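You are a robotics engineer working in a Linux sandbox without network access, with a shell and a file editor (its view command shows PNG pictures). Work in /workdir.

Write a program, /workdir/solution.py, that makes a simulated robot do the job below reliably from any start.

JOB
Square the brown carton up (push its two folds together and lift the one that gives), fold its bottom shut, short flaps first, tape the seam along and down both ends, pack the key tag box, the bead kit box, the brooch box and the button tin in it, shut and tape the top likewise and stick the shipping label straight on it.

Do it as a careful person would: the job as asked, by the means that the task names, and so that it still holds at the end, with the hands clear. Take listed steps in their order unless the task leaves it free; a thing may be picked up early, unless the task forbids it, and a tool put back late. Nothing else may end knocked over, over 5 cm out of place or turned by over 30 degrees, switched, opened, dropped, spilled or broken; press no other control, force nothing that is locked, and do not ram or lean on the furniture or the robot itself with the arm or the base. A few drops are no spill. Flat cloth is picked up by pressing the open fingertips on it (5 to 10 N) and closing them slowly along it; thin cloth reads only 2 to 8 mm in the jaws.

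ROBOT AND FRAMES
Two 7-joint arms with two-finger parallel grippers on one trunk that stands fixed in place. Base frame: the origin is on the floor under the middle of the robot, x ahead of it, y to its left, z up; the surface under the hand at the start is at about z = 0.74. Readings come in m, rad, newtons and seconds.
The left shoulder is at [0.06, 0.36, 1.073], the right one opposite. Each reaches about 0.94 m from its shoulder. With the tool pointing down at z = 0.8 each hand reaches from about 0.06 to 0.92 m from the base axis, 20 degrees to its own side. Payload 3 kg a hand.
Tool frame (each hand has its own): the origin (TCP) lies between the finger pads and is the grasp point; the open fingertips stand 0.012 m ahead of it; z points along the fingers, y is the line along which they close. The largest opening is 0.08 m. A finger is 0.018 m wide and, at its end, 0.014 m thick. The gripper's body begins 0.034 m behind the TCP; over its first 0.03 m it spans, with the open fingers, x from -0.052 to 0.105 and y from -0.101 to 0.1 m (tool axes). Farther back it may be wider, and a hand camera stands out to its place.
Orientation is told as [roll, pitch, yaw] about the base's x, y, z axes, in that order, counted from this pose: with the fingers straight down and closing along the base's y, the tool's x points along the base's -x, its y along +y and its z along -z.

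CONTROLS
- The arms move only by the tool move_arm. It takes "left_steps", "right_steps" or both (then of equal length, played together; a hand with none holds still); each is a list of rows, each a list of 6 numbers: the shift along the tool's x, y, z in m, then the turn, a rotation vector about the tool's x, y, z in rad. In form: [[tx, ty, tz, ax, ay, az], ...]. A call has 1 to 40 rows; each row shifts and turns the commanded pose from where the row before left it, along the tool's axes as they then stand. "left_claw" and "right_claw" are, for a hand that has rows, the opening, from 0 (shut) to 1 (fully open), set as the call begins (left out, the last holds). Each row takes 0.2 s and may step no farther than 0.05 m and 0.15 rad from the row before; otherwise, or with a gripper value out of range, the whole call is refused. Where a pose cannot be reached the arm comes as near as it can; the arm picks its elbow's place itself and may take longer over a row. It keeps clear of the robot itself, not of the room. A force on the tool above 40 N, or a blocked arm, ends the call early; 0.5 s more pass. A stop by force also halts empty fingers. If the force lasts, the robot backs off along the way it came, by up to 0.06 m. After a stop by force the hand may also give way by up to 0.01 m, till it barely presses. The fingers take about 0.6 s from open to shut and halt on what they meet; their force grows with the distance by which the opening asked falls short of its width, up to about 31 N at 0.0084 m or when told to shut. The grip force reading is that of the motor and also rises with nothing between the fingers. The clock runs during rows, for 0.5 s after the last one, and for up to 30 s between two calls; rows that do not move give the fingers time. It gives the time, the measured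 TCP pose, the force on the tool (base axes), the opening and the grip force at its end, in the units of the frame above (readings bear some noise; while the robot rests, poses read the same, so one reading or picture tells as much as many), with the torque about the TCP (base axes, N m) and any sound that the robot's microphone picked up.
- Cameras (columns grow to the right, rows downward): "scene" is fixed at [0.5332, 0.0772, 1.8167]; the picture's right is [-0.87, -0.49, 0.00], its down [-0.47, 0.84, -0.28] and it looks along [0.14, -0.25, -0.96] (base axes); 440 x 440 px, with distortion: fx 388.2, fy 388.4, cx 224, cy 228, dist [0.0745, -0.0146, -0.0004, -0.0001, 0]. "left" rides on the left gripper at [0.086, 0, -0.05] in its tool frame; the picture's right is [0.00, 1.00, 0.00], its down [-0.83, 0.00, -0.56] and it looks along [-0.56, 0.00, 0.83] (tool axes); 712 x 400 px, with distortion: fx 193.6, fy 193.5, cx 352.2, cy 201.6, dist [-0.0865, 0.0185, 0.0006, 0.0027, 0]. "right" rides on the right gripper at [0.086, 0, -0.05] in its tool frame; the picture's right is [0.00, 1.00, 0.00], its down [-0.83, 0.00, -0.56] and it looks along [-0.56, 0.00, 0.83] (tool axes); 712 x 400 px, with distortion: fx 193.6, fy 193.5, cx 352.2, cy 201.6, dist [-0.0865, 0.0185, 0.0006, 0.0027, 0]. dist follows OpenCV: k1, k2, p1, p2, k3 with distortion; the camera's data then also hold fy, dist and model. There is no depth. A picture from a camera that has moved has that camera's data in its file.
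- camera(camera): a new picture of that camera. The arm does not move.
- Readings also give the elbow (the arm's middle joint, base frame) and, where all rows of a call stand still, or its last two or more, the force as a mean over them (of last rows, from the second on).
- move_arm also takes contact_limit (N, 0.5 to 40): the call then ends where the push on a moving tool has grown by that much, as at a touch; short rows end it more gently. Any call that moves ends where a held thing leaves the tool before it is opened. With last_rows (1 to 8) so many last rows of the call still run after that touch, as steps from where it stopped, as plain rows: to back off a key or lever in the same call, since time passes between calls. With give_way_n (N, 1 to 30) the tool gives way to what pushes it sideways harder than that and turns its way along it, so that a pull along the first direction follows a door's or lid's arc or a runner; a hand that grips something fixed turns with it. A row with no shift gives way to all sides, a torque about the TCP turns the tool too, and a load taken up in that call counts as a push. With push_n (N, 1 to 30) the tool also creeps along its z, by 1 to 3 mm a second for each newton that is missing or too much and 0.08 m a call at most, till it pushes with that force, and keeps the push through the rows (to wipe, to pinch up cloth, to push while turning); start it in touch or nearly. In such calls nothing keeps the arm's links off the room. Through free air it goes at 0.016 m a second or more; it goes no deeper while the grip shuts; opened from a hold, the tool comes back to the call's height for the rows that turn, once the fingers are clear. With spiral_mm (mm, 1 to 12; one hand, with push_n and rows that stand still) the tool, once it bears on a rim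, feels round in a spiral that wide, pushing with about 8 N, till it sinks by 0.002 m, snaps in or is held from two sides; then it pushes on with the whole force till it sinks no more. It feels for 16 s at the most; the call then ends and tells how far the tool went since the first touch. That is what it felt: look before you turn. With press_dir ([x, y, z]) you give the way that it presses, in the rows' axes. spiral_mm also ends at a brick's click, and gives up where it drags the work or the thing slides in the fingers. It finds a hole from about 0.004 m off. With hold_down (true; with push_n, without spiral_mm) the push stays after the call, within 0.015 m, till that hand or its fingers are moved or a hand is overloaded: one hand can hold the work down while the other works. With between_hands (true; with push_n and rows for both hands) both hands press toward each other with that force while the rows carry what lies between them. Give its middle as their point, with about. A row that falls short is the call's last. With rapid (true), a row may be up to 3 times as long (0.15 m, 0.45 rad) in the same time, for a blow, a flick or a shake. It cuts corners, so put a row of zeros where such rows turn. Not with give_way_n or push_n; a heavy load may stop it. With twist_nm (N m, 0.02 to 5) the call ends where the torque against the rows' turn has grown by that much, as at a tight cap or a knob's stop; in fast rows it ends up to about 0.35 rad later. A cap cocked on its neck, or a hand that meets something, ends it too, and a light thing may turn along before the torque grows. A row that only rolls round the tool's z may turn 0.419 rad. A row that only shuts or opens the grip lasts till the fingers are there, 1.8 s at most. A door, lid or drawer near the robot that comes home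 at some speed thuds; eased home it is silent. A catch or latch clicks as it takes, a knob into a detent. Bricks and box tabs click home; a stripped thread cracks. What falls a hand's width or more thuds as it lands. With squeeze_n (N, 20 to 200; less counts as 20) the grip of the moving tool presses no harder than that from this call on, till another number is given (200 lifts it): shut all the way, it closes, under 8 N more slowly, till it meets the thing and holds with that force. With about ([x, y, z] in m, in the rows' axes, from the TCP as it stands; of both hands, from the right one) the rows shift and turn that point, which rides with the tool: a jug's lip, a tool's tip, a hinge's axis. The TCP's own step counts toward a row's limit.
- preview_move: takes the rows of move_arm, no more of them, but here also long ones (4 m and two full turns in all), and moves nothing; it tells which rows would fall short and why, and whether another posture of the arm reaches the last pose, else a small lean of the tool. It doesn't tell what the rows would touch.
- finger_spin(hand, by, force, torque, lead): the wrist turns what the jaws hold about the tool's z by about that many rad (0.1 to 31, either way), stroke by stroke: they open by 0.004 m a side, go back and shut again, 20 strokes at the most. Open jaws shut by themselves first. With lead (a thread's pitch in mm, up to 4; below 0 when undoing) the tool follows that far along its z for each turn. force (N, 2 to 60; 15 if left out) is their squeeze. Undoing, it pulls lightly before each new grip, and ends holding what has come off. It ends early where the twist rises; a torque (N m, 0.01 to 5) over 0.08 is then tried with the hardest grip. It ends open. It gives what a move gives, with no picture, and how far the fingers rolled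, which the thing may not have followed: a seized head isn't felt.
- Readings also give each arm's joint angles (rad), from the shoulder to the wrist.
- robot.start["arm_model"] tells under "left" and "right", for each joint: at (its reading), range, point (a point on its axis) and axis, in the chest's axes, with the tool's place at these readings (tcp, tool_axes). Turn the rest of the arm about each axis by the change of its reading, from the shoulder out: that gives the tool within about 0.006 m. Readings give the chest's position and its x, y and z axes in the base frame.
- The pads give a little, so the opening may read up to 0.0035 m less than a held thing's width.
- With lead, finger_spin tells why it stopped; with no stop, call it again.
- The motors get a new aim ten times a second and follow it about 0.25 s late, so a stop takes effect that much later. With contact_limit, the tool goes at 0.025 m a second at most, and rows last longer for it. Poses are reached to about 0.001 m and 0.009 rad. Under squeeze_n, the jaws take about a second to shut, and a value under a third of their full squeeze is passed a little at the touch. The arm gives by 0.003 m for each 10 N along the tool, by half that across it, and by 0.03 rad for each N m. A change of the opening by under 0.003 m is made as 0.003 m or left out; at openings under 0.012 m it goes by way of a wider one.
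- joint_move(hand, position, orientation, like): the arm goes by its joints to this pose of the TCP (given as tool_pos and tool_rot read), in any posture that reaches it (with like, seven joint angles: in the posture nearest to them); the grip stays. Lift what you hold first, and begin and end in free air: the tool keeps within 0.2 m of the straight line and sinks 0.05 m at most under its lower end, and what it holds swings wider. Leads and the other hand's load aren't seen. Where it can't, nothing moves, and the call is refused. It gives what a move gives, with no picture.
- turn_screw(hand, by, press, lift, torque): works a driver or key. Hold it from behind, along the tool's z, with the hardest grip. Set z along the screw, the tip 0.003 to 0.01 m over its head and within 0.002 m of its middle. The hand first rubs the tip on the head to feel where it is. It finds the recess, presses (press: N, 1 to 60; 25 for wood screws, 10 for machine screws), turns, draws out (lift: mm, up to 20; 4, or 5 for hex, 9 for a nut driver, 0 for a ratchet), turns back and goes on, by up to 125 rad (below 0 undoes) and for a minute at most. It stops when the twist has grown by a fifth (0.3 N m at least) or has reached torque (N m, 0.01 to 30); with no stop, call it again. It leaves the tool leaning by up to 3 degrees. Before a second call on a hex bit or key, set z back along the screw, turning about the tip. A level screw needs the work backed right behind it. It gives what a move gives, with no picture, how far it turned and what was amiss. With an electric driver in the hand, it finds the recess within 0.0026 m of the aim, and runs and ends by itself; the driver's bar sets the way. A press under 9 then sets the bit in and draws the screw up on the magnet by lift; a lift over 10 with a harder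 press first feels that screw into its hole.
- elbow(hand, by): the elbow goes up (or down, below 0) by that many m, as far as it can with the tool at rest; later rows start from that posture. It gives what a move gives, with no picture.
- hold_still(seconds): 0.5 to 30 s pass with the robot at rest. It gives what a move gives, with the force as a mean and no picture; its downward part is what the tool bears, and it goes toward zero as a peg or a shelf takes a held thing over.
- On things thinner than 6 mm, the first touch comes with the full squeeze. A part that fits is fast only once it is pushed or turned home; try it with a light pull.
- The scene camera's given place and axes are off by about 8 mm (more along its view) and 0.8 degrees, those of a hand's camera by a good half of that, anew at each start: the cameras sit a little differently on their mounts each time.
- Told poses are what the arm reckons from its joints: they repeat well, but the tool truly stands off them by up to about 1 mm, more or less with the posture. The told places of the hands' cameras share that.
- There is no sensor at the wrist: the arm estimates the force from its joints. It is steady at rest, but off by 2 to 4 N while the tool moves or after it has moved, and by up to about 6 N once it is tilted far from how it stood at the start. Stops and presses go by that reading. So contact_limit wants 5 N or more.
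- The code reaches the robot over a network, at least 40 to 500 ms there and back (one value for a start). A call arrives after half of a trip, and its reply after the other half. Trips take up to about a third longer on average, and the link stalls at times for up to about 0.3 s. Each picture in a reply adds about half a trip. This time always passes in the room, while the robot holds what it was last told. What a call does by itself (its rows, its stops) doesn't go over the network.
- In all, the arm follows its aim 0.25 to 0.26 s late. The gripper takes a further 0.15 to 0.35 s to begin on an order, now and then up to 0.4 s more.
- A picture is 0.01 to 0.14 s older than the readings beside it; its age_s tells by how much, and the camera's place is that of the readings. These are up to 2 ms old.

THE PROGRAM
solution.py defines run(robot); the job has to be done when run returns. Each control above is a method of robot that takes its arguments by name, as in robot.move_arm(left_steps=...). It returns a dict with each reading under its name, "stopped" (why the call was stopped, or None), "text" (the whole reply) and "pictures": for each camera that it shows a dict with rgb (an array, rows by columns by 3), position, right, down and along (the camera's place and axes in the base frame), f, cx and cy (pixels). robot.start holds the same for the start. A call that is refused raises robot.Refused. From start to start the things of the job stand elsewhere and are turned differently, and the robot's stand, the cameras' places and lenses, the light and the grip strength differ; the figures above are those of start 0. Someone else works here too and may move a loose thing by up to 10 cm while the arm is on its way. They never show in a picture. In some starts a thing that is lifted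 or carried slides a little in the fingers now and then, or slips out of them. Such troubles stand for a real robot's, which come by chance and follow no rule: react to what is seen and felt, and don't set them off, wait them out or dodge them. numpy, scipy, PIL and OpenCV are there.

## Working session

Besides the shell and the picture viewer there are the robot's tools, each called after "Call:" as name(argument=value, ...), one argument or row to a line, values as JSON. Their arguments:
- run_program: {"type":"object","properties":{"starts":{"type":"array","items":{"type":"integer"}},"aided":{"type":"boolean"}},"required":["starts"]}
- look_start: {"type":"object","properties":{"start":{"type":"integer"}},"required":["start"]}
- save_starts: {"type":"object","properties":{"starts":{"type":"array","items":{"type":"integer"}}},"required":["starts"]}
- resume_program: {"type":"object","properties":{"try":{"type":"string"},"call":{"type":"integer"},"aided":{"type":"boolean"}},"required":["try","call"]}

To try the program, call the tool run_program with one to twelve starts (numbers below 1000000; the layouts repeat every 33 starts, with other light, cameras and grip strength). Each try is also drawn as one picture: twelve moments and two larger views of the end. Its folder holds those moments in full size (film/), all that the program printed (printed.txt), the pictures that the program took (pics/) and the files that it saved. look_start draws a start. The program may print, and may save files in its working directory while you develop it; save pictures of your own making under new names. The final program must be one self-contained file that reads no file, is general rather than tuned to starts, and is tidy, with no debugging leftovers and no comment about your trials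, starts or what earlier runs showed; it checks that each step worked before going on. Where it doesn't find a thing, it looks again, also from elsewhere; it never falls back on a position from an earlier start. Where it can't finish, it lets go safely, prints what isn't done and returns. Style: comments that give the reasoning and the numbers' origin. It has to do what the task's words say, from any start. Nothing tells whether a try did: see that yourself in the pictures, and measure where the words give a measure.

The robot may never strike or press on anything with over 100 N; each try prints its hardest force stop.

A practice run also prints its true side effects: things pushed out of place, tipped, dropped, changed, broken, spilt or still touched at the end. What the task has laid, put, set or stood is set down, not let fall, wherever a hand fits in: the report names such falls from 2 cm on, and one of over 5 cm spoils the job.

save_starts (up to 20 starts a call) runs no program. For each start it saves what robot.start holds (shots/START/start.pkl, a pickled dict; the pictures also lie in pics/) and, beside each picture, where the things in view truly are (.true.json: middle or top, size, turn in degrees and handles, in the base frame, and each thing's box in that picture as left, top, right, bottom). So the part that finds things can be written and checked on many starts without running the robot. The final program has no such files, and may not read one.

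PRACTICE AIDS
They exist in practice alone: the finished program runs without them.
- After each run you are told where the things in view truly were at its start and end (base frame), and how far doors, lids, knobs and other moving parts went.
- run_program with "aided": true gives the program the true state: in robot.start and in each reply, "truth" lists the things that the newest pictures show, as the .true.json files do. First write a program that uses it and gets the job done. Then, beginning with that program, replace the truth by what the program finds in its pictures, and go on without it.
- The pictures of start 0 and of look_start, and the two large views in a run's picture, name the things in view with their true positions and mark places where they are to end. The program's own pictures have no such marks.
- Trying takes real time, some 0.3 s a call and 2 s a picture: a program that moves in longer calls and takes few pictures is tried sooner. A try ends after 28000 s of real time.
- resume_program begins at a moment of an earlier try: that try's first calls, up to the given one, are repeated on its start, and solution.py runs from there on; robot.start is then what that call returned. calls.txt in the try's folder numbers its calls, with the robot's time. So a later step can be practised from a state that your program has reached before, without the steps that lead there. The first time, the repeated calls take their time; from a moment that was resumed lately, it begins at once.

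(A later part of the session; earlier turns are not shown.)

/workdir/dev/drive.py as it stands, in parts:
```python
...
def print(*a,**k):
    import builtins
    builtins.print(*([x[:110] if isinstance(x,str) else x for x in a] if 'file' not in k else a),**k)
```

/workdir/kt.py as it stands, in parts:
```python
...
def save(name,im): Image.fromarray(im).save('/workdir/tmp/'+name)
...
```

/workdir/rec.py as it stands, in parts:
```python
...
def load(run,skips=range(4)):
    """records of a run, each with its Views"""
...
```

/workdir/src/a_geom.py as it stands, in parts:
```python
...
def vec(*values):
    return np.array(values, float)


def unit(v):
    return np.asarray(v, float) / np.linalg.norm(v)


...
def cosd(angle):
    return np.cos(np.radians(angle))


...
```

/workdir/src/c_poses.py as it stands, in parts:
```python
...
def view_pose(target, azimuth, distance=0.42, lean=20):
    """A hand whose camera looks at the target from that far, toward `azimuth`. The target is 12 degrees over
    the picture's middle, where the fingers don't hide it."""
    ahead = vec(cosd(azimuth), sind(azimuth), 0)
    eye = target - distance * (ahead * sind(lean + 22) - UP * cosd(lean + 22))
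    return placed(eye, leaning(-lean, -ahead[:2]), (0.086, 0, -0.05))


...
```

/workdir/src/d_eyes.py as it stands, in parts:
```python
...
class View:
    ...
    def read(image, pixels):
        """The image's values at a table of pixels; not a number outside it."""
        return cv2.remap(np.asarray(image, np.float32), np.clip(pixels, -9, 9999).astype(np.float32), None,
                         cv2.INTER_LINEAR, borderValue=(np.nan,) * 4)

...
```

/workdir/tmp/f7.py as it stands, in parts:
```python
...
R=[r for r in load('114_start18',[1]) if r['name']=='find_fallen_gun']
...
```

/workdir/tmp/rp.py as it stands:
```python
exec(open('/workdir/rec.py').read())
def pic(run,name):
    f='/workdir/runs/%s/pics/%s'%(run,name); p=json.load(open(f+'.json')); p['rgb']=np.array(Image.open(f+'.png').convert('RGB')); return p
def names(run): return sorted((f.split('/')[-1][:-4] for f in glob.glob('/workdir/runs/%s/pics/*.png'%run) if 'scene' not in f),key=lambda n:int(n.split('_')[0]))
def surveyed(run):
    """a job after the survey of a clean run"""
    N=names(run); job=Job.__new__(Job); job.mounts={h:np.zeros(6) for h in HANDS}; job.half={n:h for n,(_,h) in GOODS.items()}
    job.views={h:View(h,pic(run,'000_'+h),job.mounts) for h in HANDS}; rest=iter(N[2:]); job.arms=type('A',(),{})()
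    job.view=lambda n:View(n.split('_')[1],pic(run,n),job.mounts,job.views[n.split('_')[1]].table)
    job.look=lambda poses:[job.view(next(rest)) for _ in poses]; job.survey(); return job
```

View /workdir/tmp/o.png

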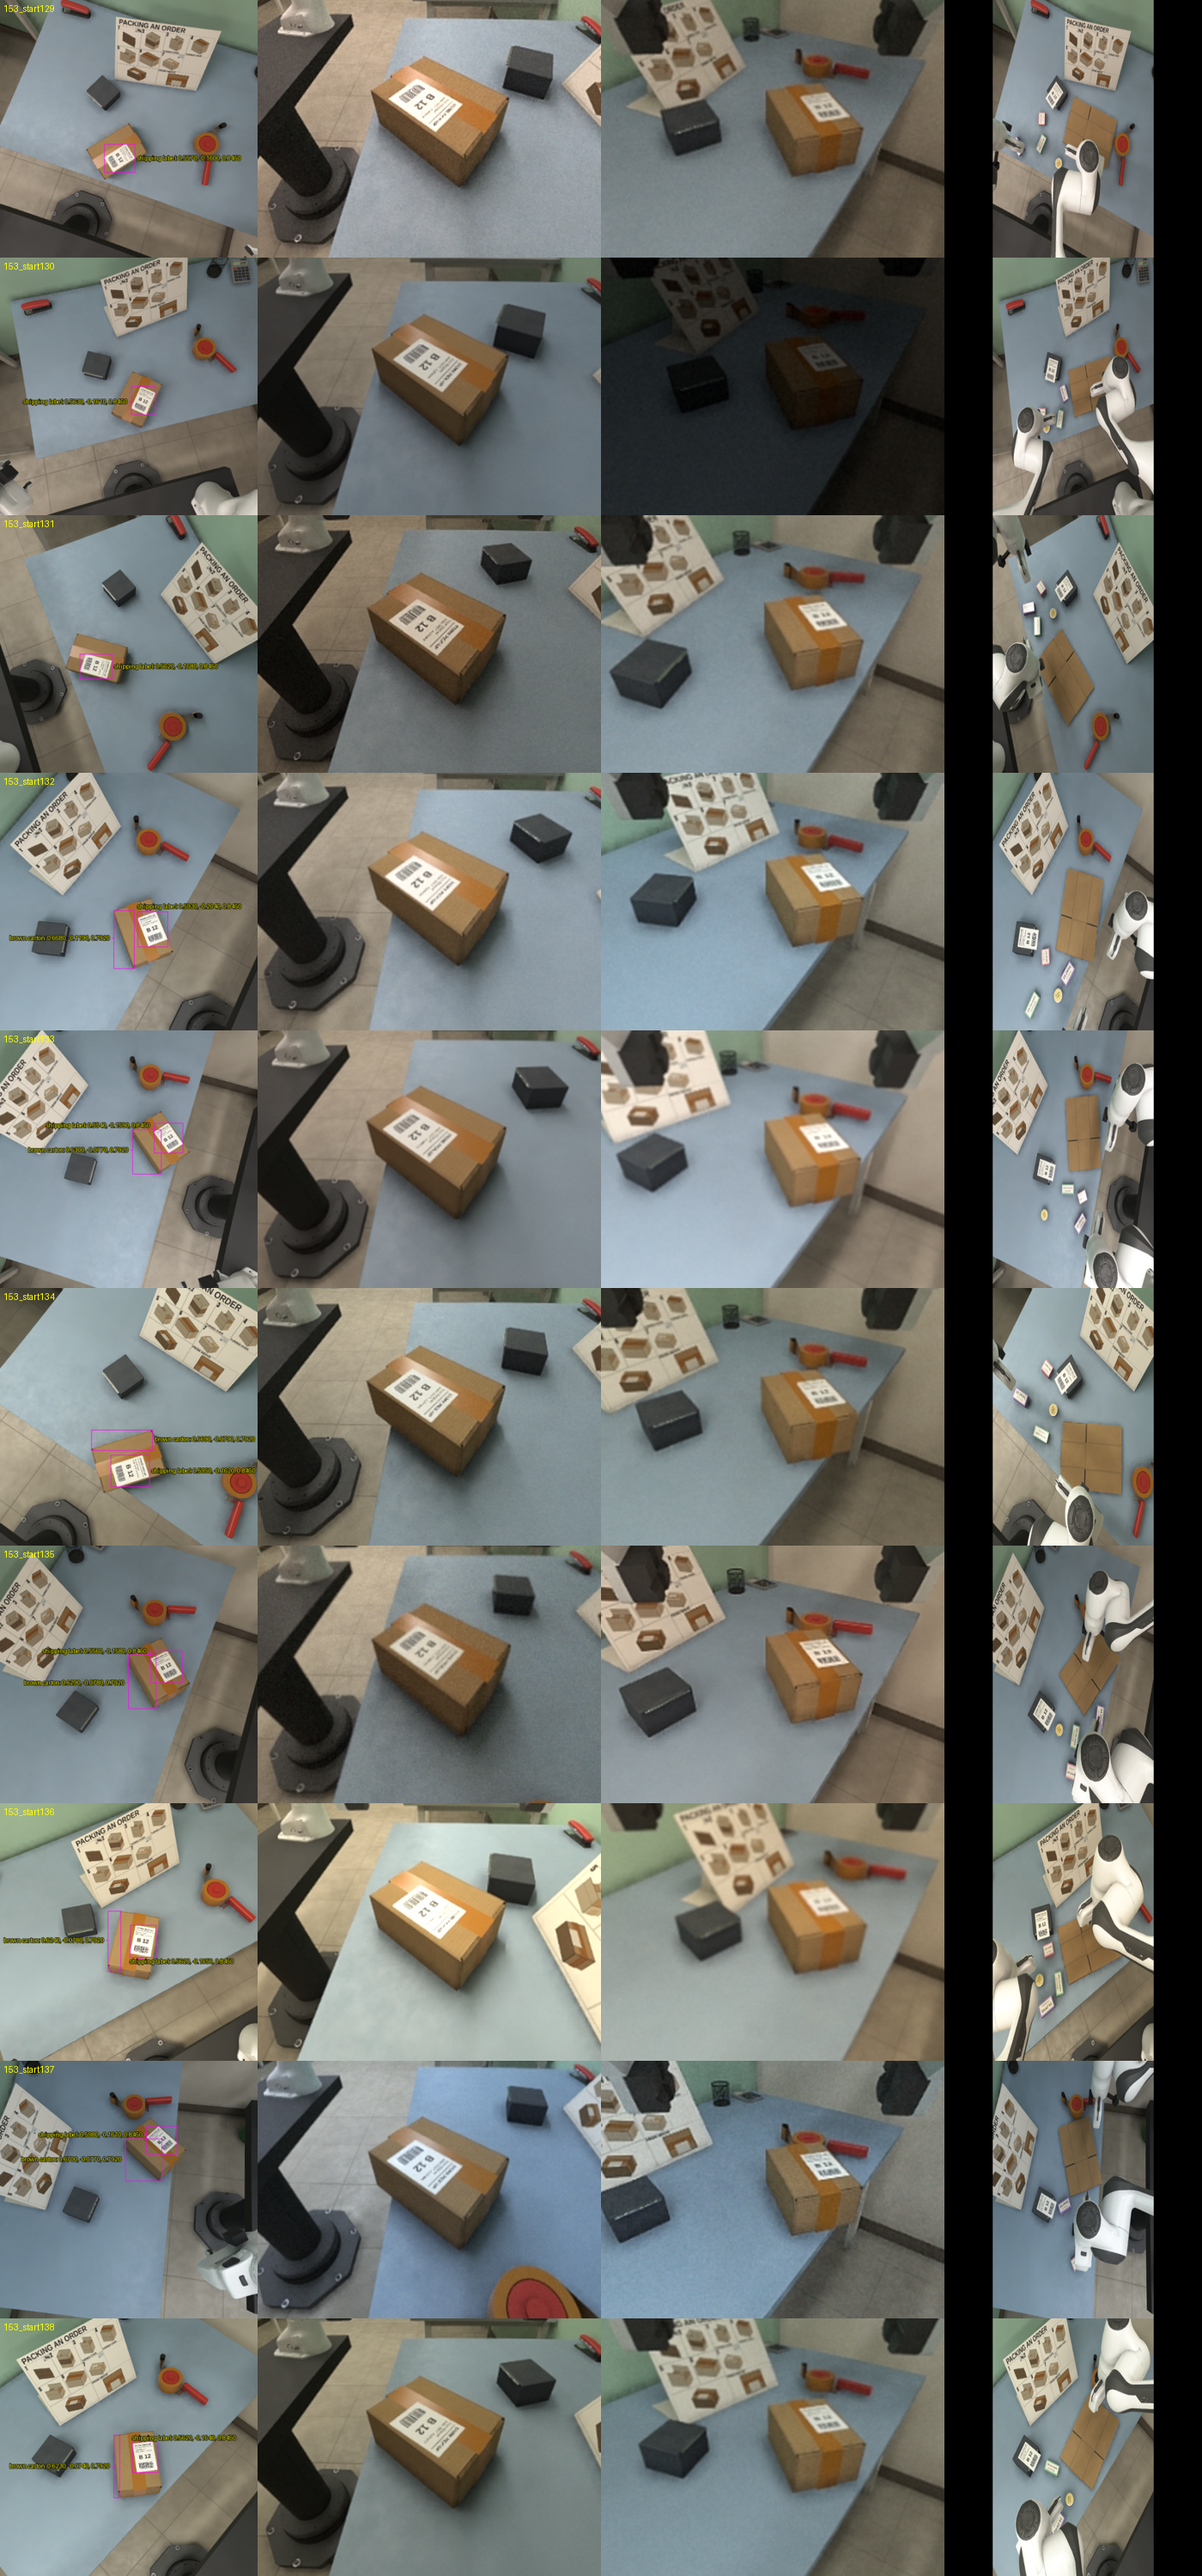

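```bash
cd /workdir; cat > tmp/v153.py <<'E'
exec(open('/workdir/tmp/rp.py').read())
from PIL import ImageDraw
def axis(hand,az,lean):
    T=view_pose(vec(0.6,0,0.8),az,0.42,lean); return T[:3,:3]@vec(-0.56,0,0.83)
def meta(run,n): return json.load(open('/workdir/runs/%s/pics/%s.json'%(run,n)))
def like(run,N,hand,az,lean):
    a=unit(axis(hand,az,lean)); return [n for n in N if hand in n and unit(meta(run,n)['along'])@a>cosd(2.5)]
num=lambda n:int(n.split('_')[0])
runs=['153_start%d'%s for s in range(129,139)]; W,H=300,240
for part in (0,1):
    o=Image.new('RGB',(5*W,5*H))
    for i,run in enumerate(runs[5*part:5*part+5]):
        N=names(run); R=like(run,N,'right',90,30); L=like(run,N,'left',-55,30); I=like(run,N,'left',-55,0)
        last=I[-1]; first=I[0]
        picks=[[n for n in L if num(n)<num(first)][-1],[n for n in R if num(n)<num(first)][-1],last,L[-1],R[-1]]
        print(run,picks)
        for j,n in enumerate(picks):
            im=Image.fromarray(pic(run,n)['rgb']); m=im.crop((270,95,440,231) if j!=2 else (262,85,442,229)).rotate(180).resize((W,H),Image.LANCZOS)
            a=np.array(m).astype(float); a=np.clip(a*135/a.mean(),0,255) if a.mean()<135 else a
            o.paste(Image.fromarray(a.astype(np.uint8)),(j*W,i*H))
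            ImageDraw.Draw(o).text((j*W+4,i*H+4),run[-3:]+' '+('bottom L','bottom R','packed','top L','top R')[j],fill=(255,255,0))
    o.save('/workdir/tmp/check%d.png'%part)
E
python3 tmp/v153.py
```

```text
Traceback (most recent call last):
  File "/workdir/tmp/v153.py", line 15, in <module>
    picks=[[n for n in L if num(n)<num(first)][-1],[n for n in R if num(n)<num(first)][-1],last,L[-1],R[-1]]
           ~~~~~~~~~~~~~~~~~~~~~~~~~~~~~~~~~~~^^^^
IndexError: list index out of range
```

View /workdir/tmp/check0.png

```text
The path /workdir/tmp/check0.png does not exist. Please provide a valid path.
```

View /workdir/tmp/check1.png

```text
The path /workdir/tmp/check1.png does not exist. Please provide a valid path.
```

```bash
cd /workdir; python3 - <<'E'
exec(open('/workdir/tmp/v153.py').read().split("for part")[0])
for run in runs:
    N=names(run); print(run,'R',[num(n) for n in like(run,N,'right',90,30)],'L',[num(n) for n in like(run,N,'left',-55,30)],'I',[num(n) for n in like(run,N,'left',-55,0)])
E
```

```text
153_start129 R [245, 307, 414, 677, 733, 833] L [244, 306, 413, 676, 732, 832] I [60, 500, 517, 534, 551, 567]
153_start130 R [242, 419, 537, 594, 768, 825, 1081, 1136, 1235] L [241, 418, 536, 593, 767, 824, 1080, 1135, 1234] I [906, 922, 938, 955, 971]
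153_start131 R [232, 328, 384, 487, 776, 834, 930] L [231, 327, 383, 486, 775, 833, 929] I [564, 586, 616, 633, 649, 666]
153_start132 R [237, 398, 498, 747, 808, 904] L [236, 397, 497, 746, 807, 903] I [30, 571, 587, 605, 621, 638]
153_start133 R [248, 314, 370, 474, 793, 845, 942] L [247, 313, 369, 473, 792, 844, 941] I [69, 554, 571, 588, 610, 641, 668, 684]
153_start134 R [212, 271, 374, 642, 700, 800] L [211, 270, 373, 641, 699, 799] I [450, 469, 497, 514, 531]
153_start135 R [228, 412, 536, 592, 693, 991, 1046, 1141] L [227, 411, 535, 591, 692, 990, 1045, 1140] I [769, 786, 818, 848, 864, 881]
153_start136 R [321, 379, 483, 744, 803, 904] L [320, 378, 482, 743, 802, 903] I [565, 583, 600, 617, 633]
153_start137 R [245, 309, 413, 668, 723, 821] L [244, 308, 412, 667, 722, 820] I [490, 507, 523, 540, 557]
153_start138 R [259, 376, 476, 735, 791, 887] L [258, 375, 475, 734, 790, 886] I [556, 574, 590, 607, 623]
```

```bash
cd /workdir; sed -i 's/last=I\[-1\]; first=I\[0\]/last=first=I[-1]/' tmp/v153.py; python3 tmp/v153.py
```

```text
153_start129 ['413_left', '414_right', '567_left', '832_left', '833_right']
153_start130 ['824_left', '825_right', '971_left', '1234_left', '1235_right']
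153_start131 ['486_left', '487_right', '666_left', '929_left', '930_right']
153_start132 ['497_left', '498_right', '638_left', '903_left', '904_right']
153_start133 ['473_left', '474_right', '684_left', '941_left', '942_right']
153_start134 ['373_left', '374_right', '531_left', '799_left', '800_right']
153_start135 ['692_left', '693_right', '881_left', '1140_left', '1141_right']
153_start136 ['482_left', '483_right', '633_left', '903_left', '904_right']
153_start137 ['412_left', '413_right', '557_left', '820_left', '821_right']
153_start138 ['475_left', '476_right', '623_left', '886_left', '887_right']
```

View /workdir/tmp/check0.png

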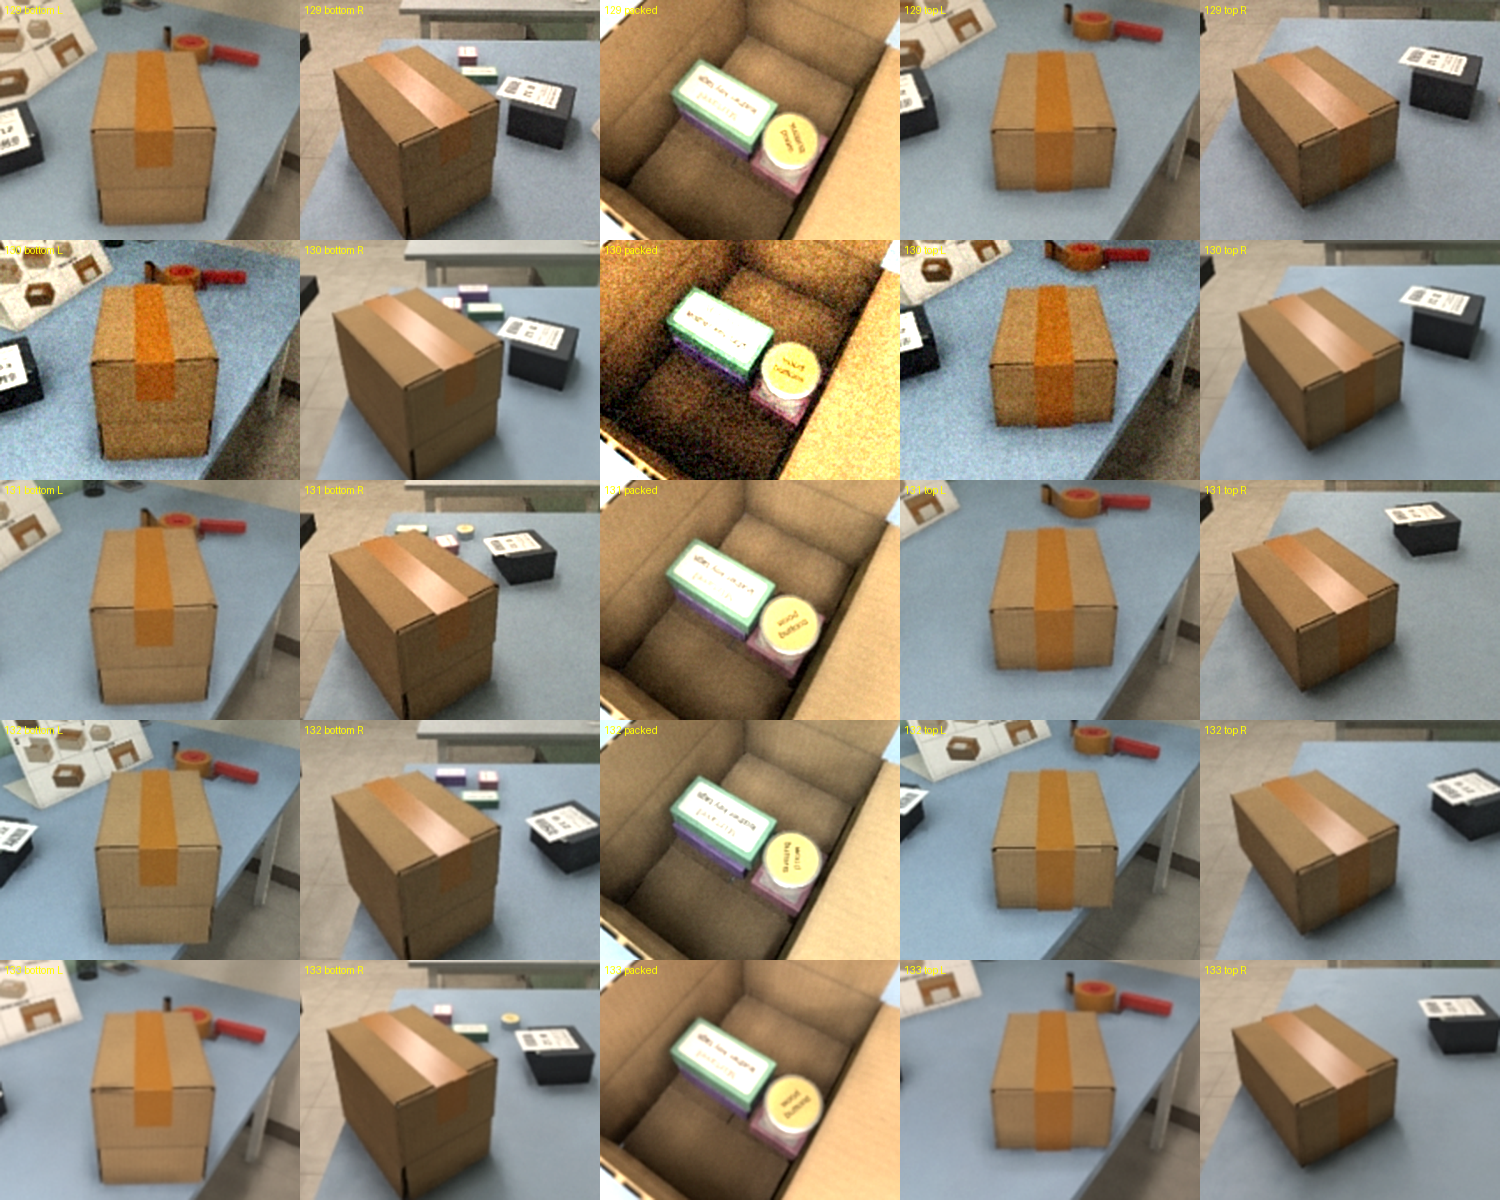

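View /workdir/tmp/check1.png

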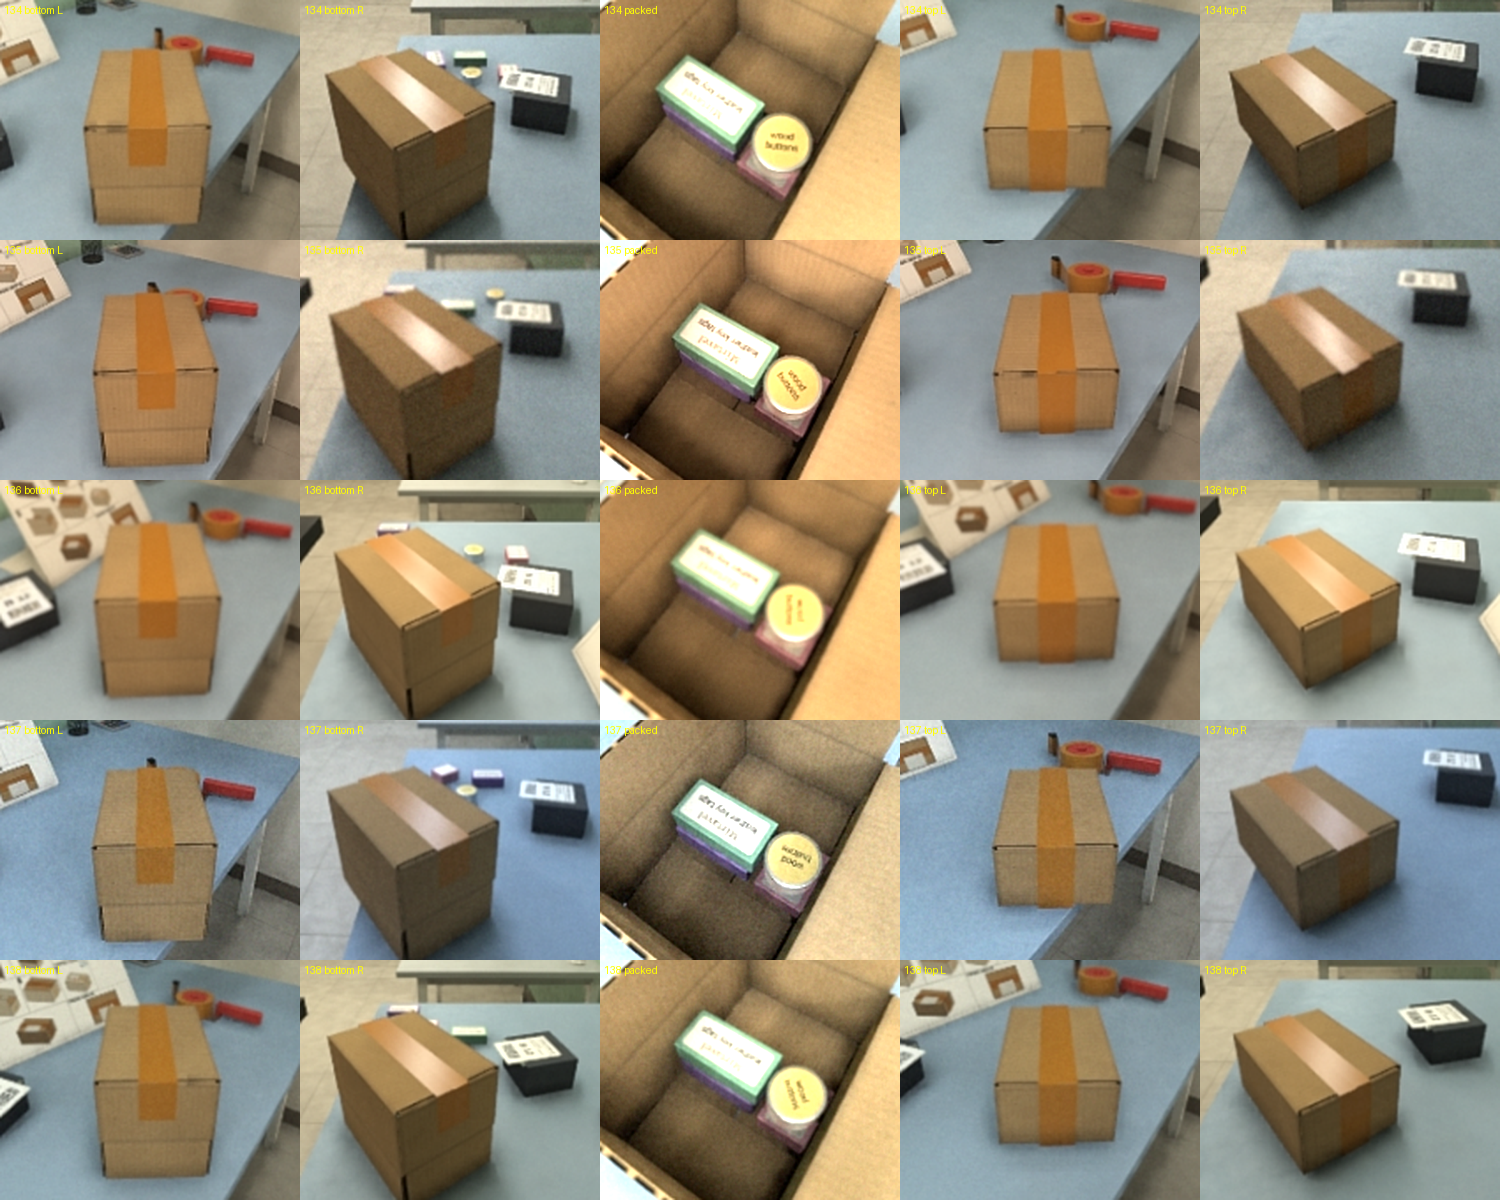

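```bash
cd /workdir && python3 -c "import ast;ast.parse(open('solution.py').read());print('parses')" && wc -l solution.py && (cat old/src_153/*.py | cmp - solution.py && echo "identical to tested build"); grep -nE "open\(|pickle|truth|np\.load|imread|imwrite" solution.py | head
```

```text
parses
2212 solution.py
identical to tested build
```

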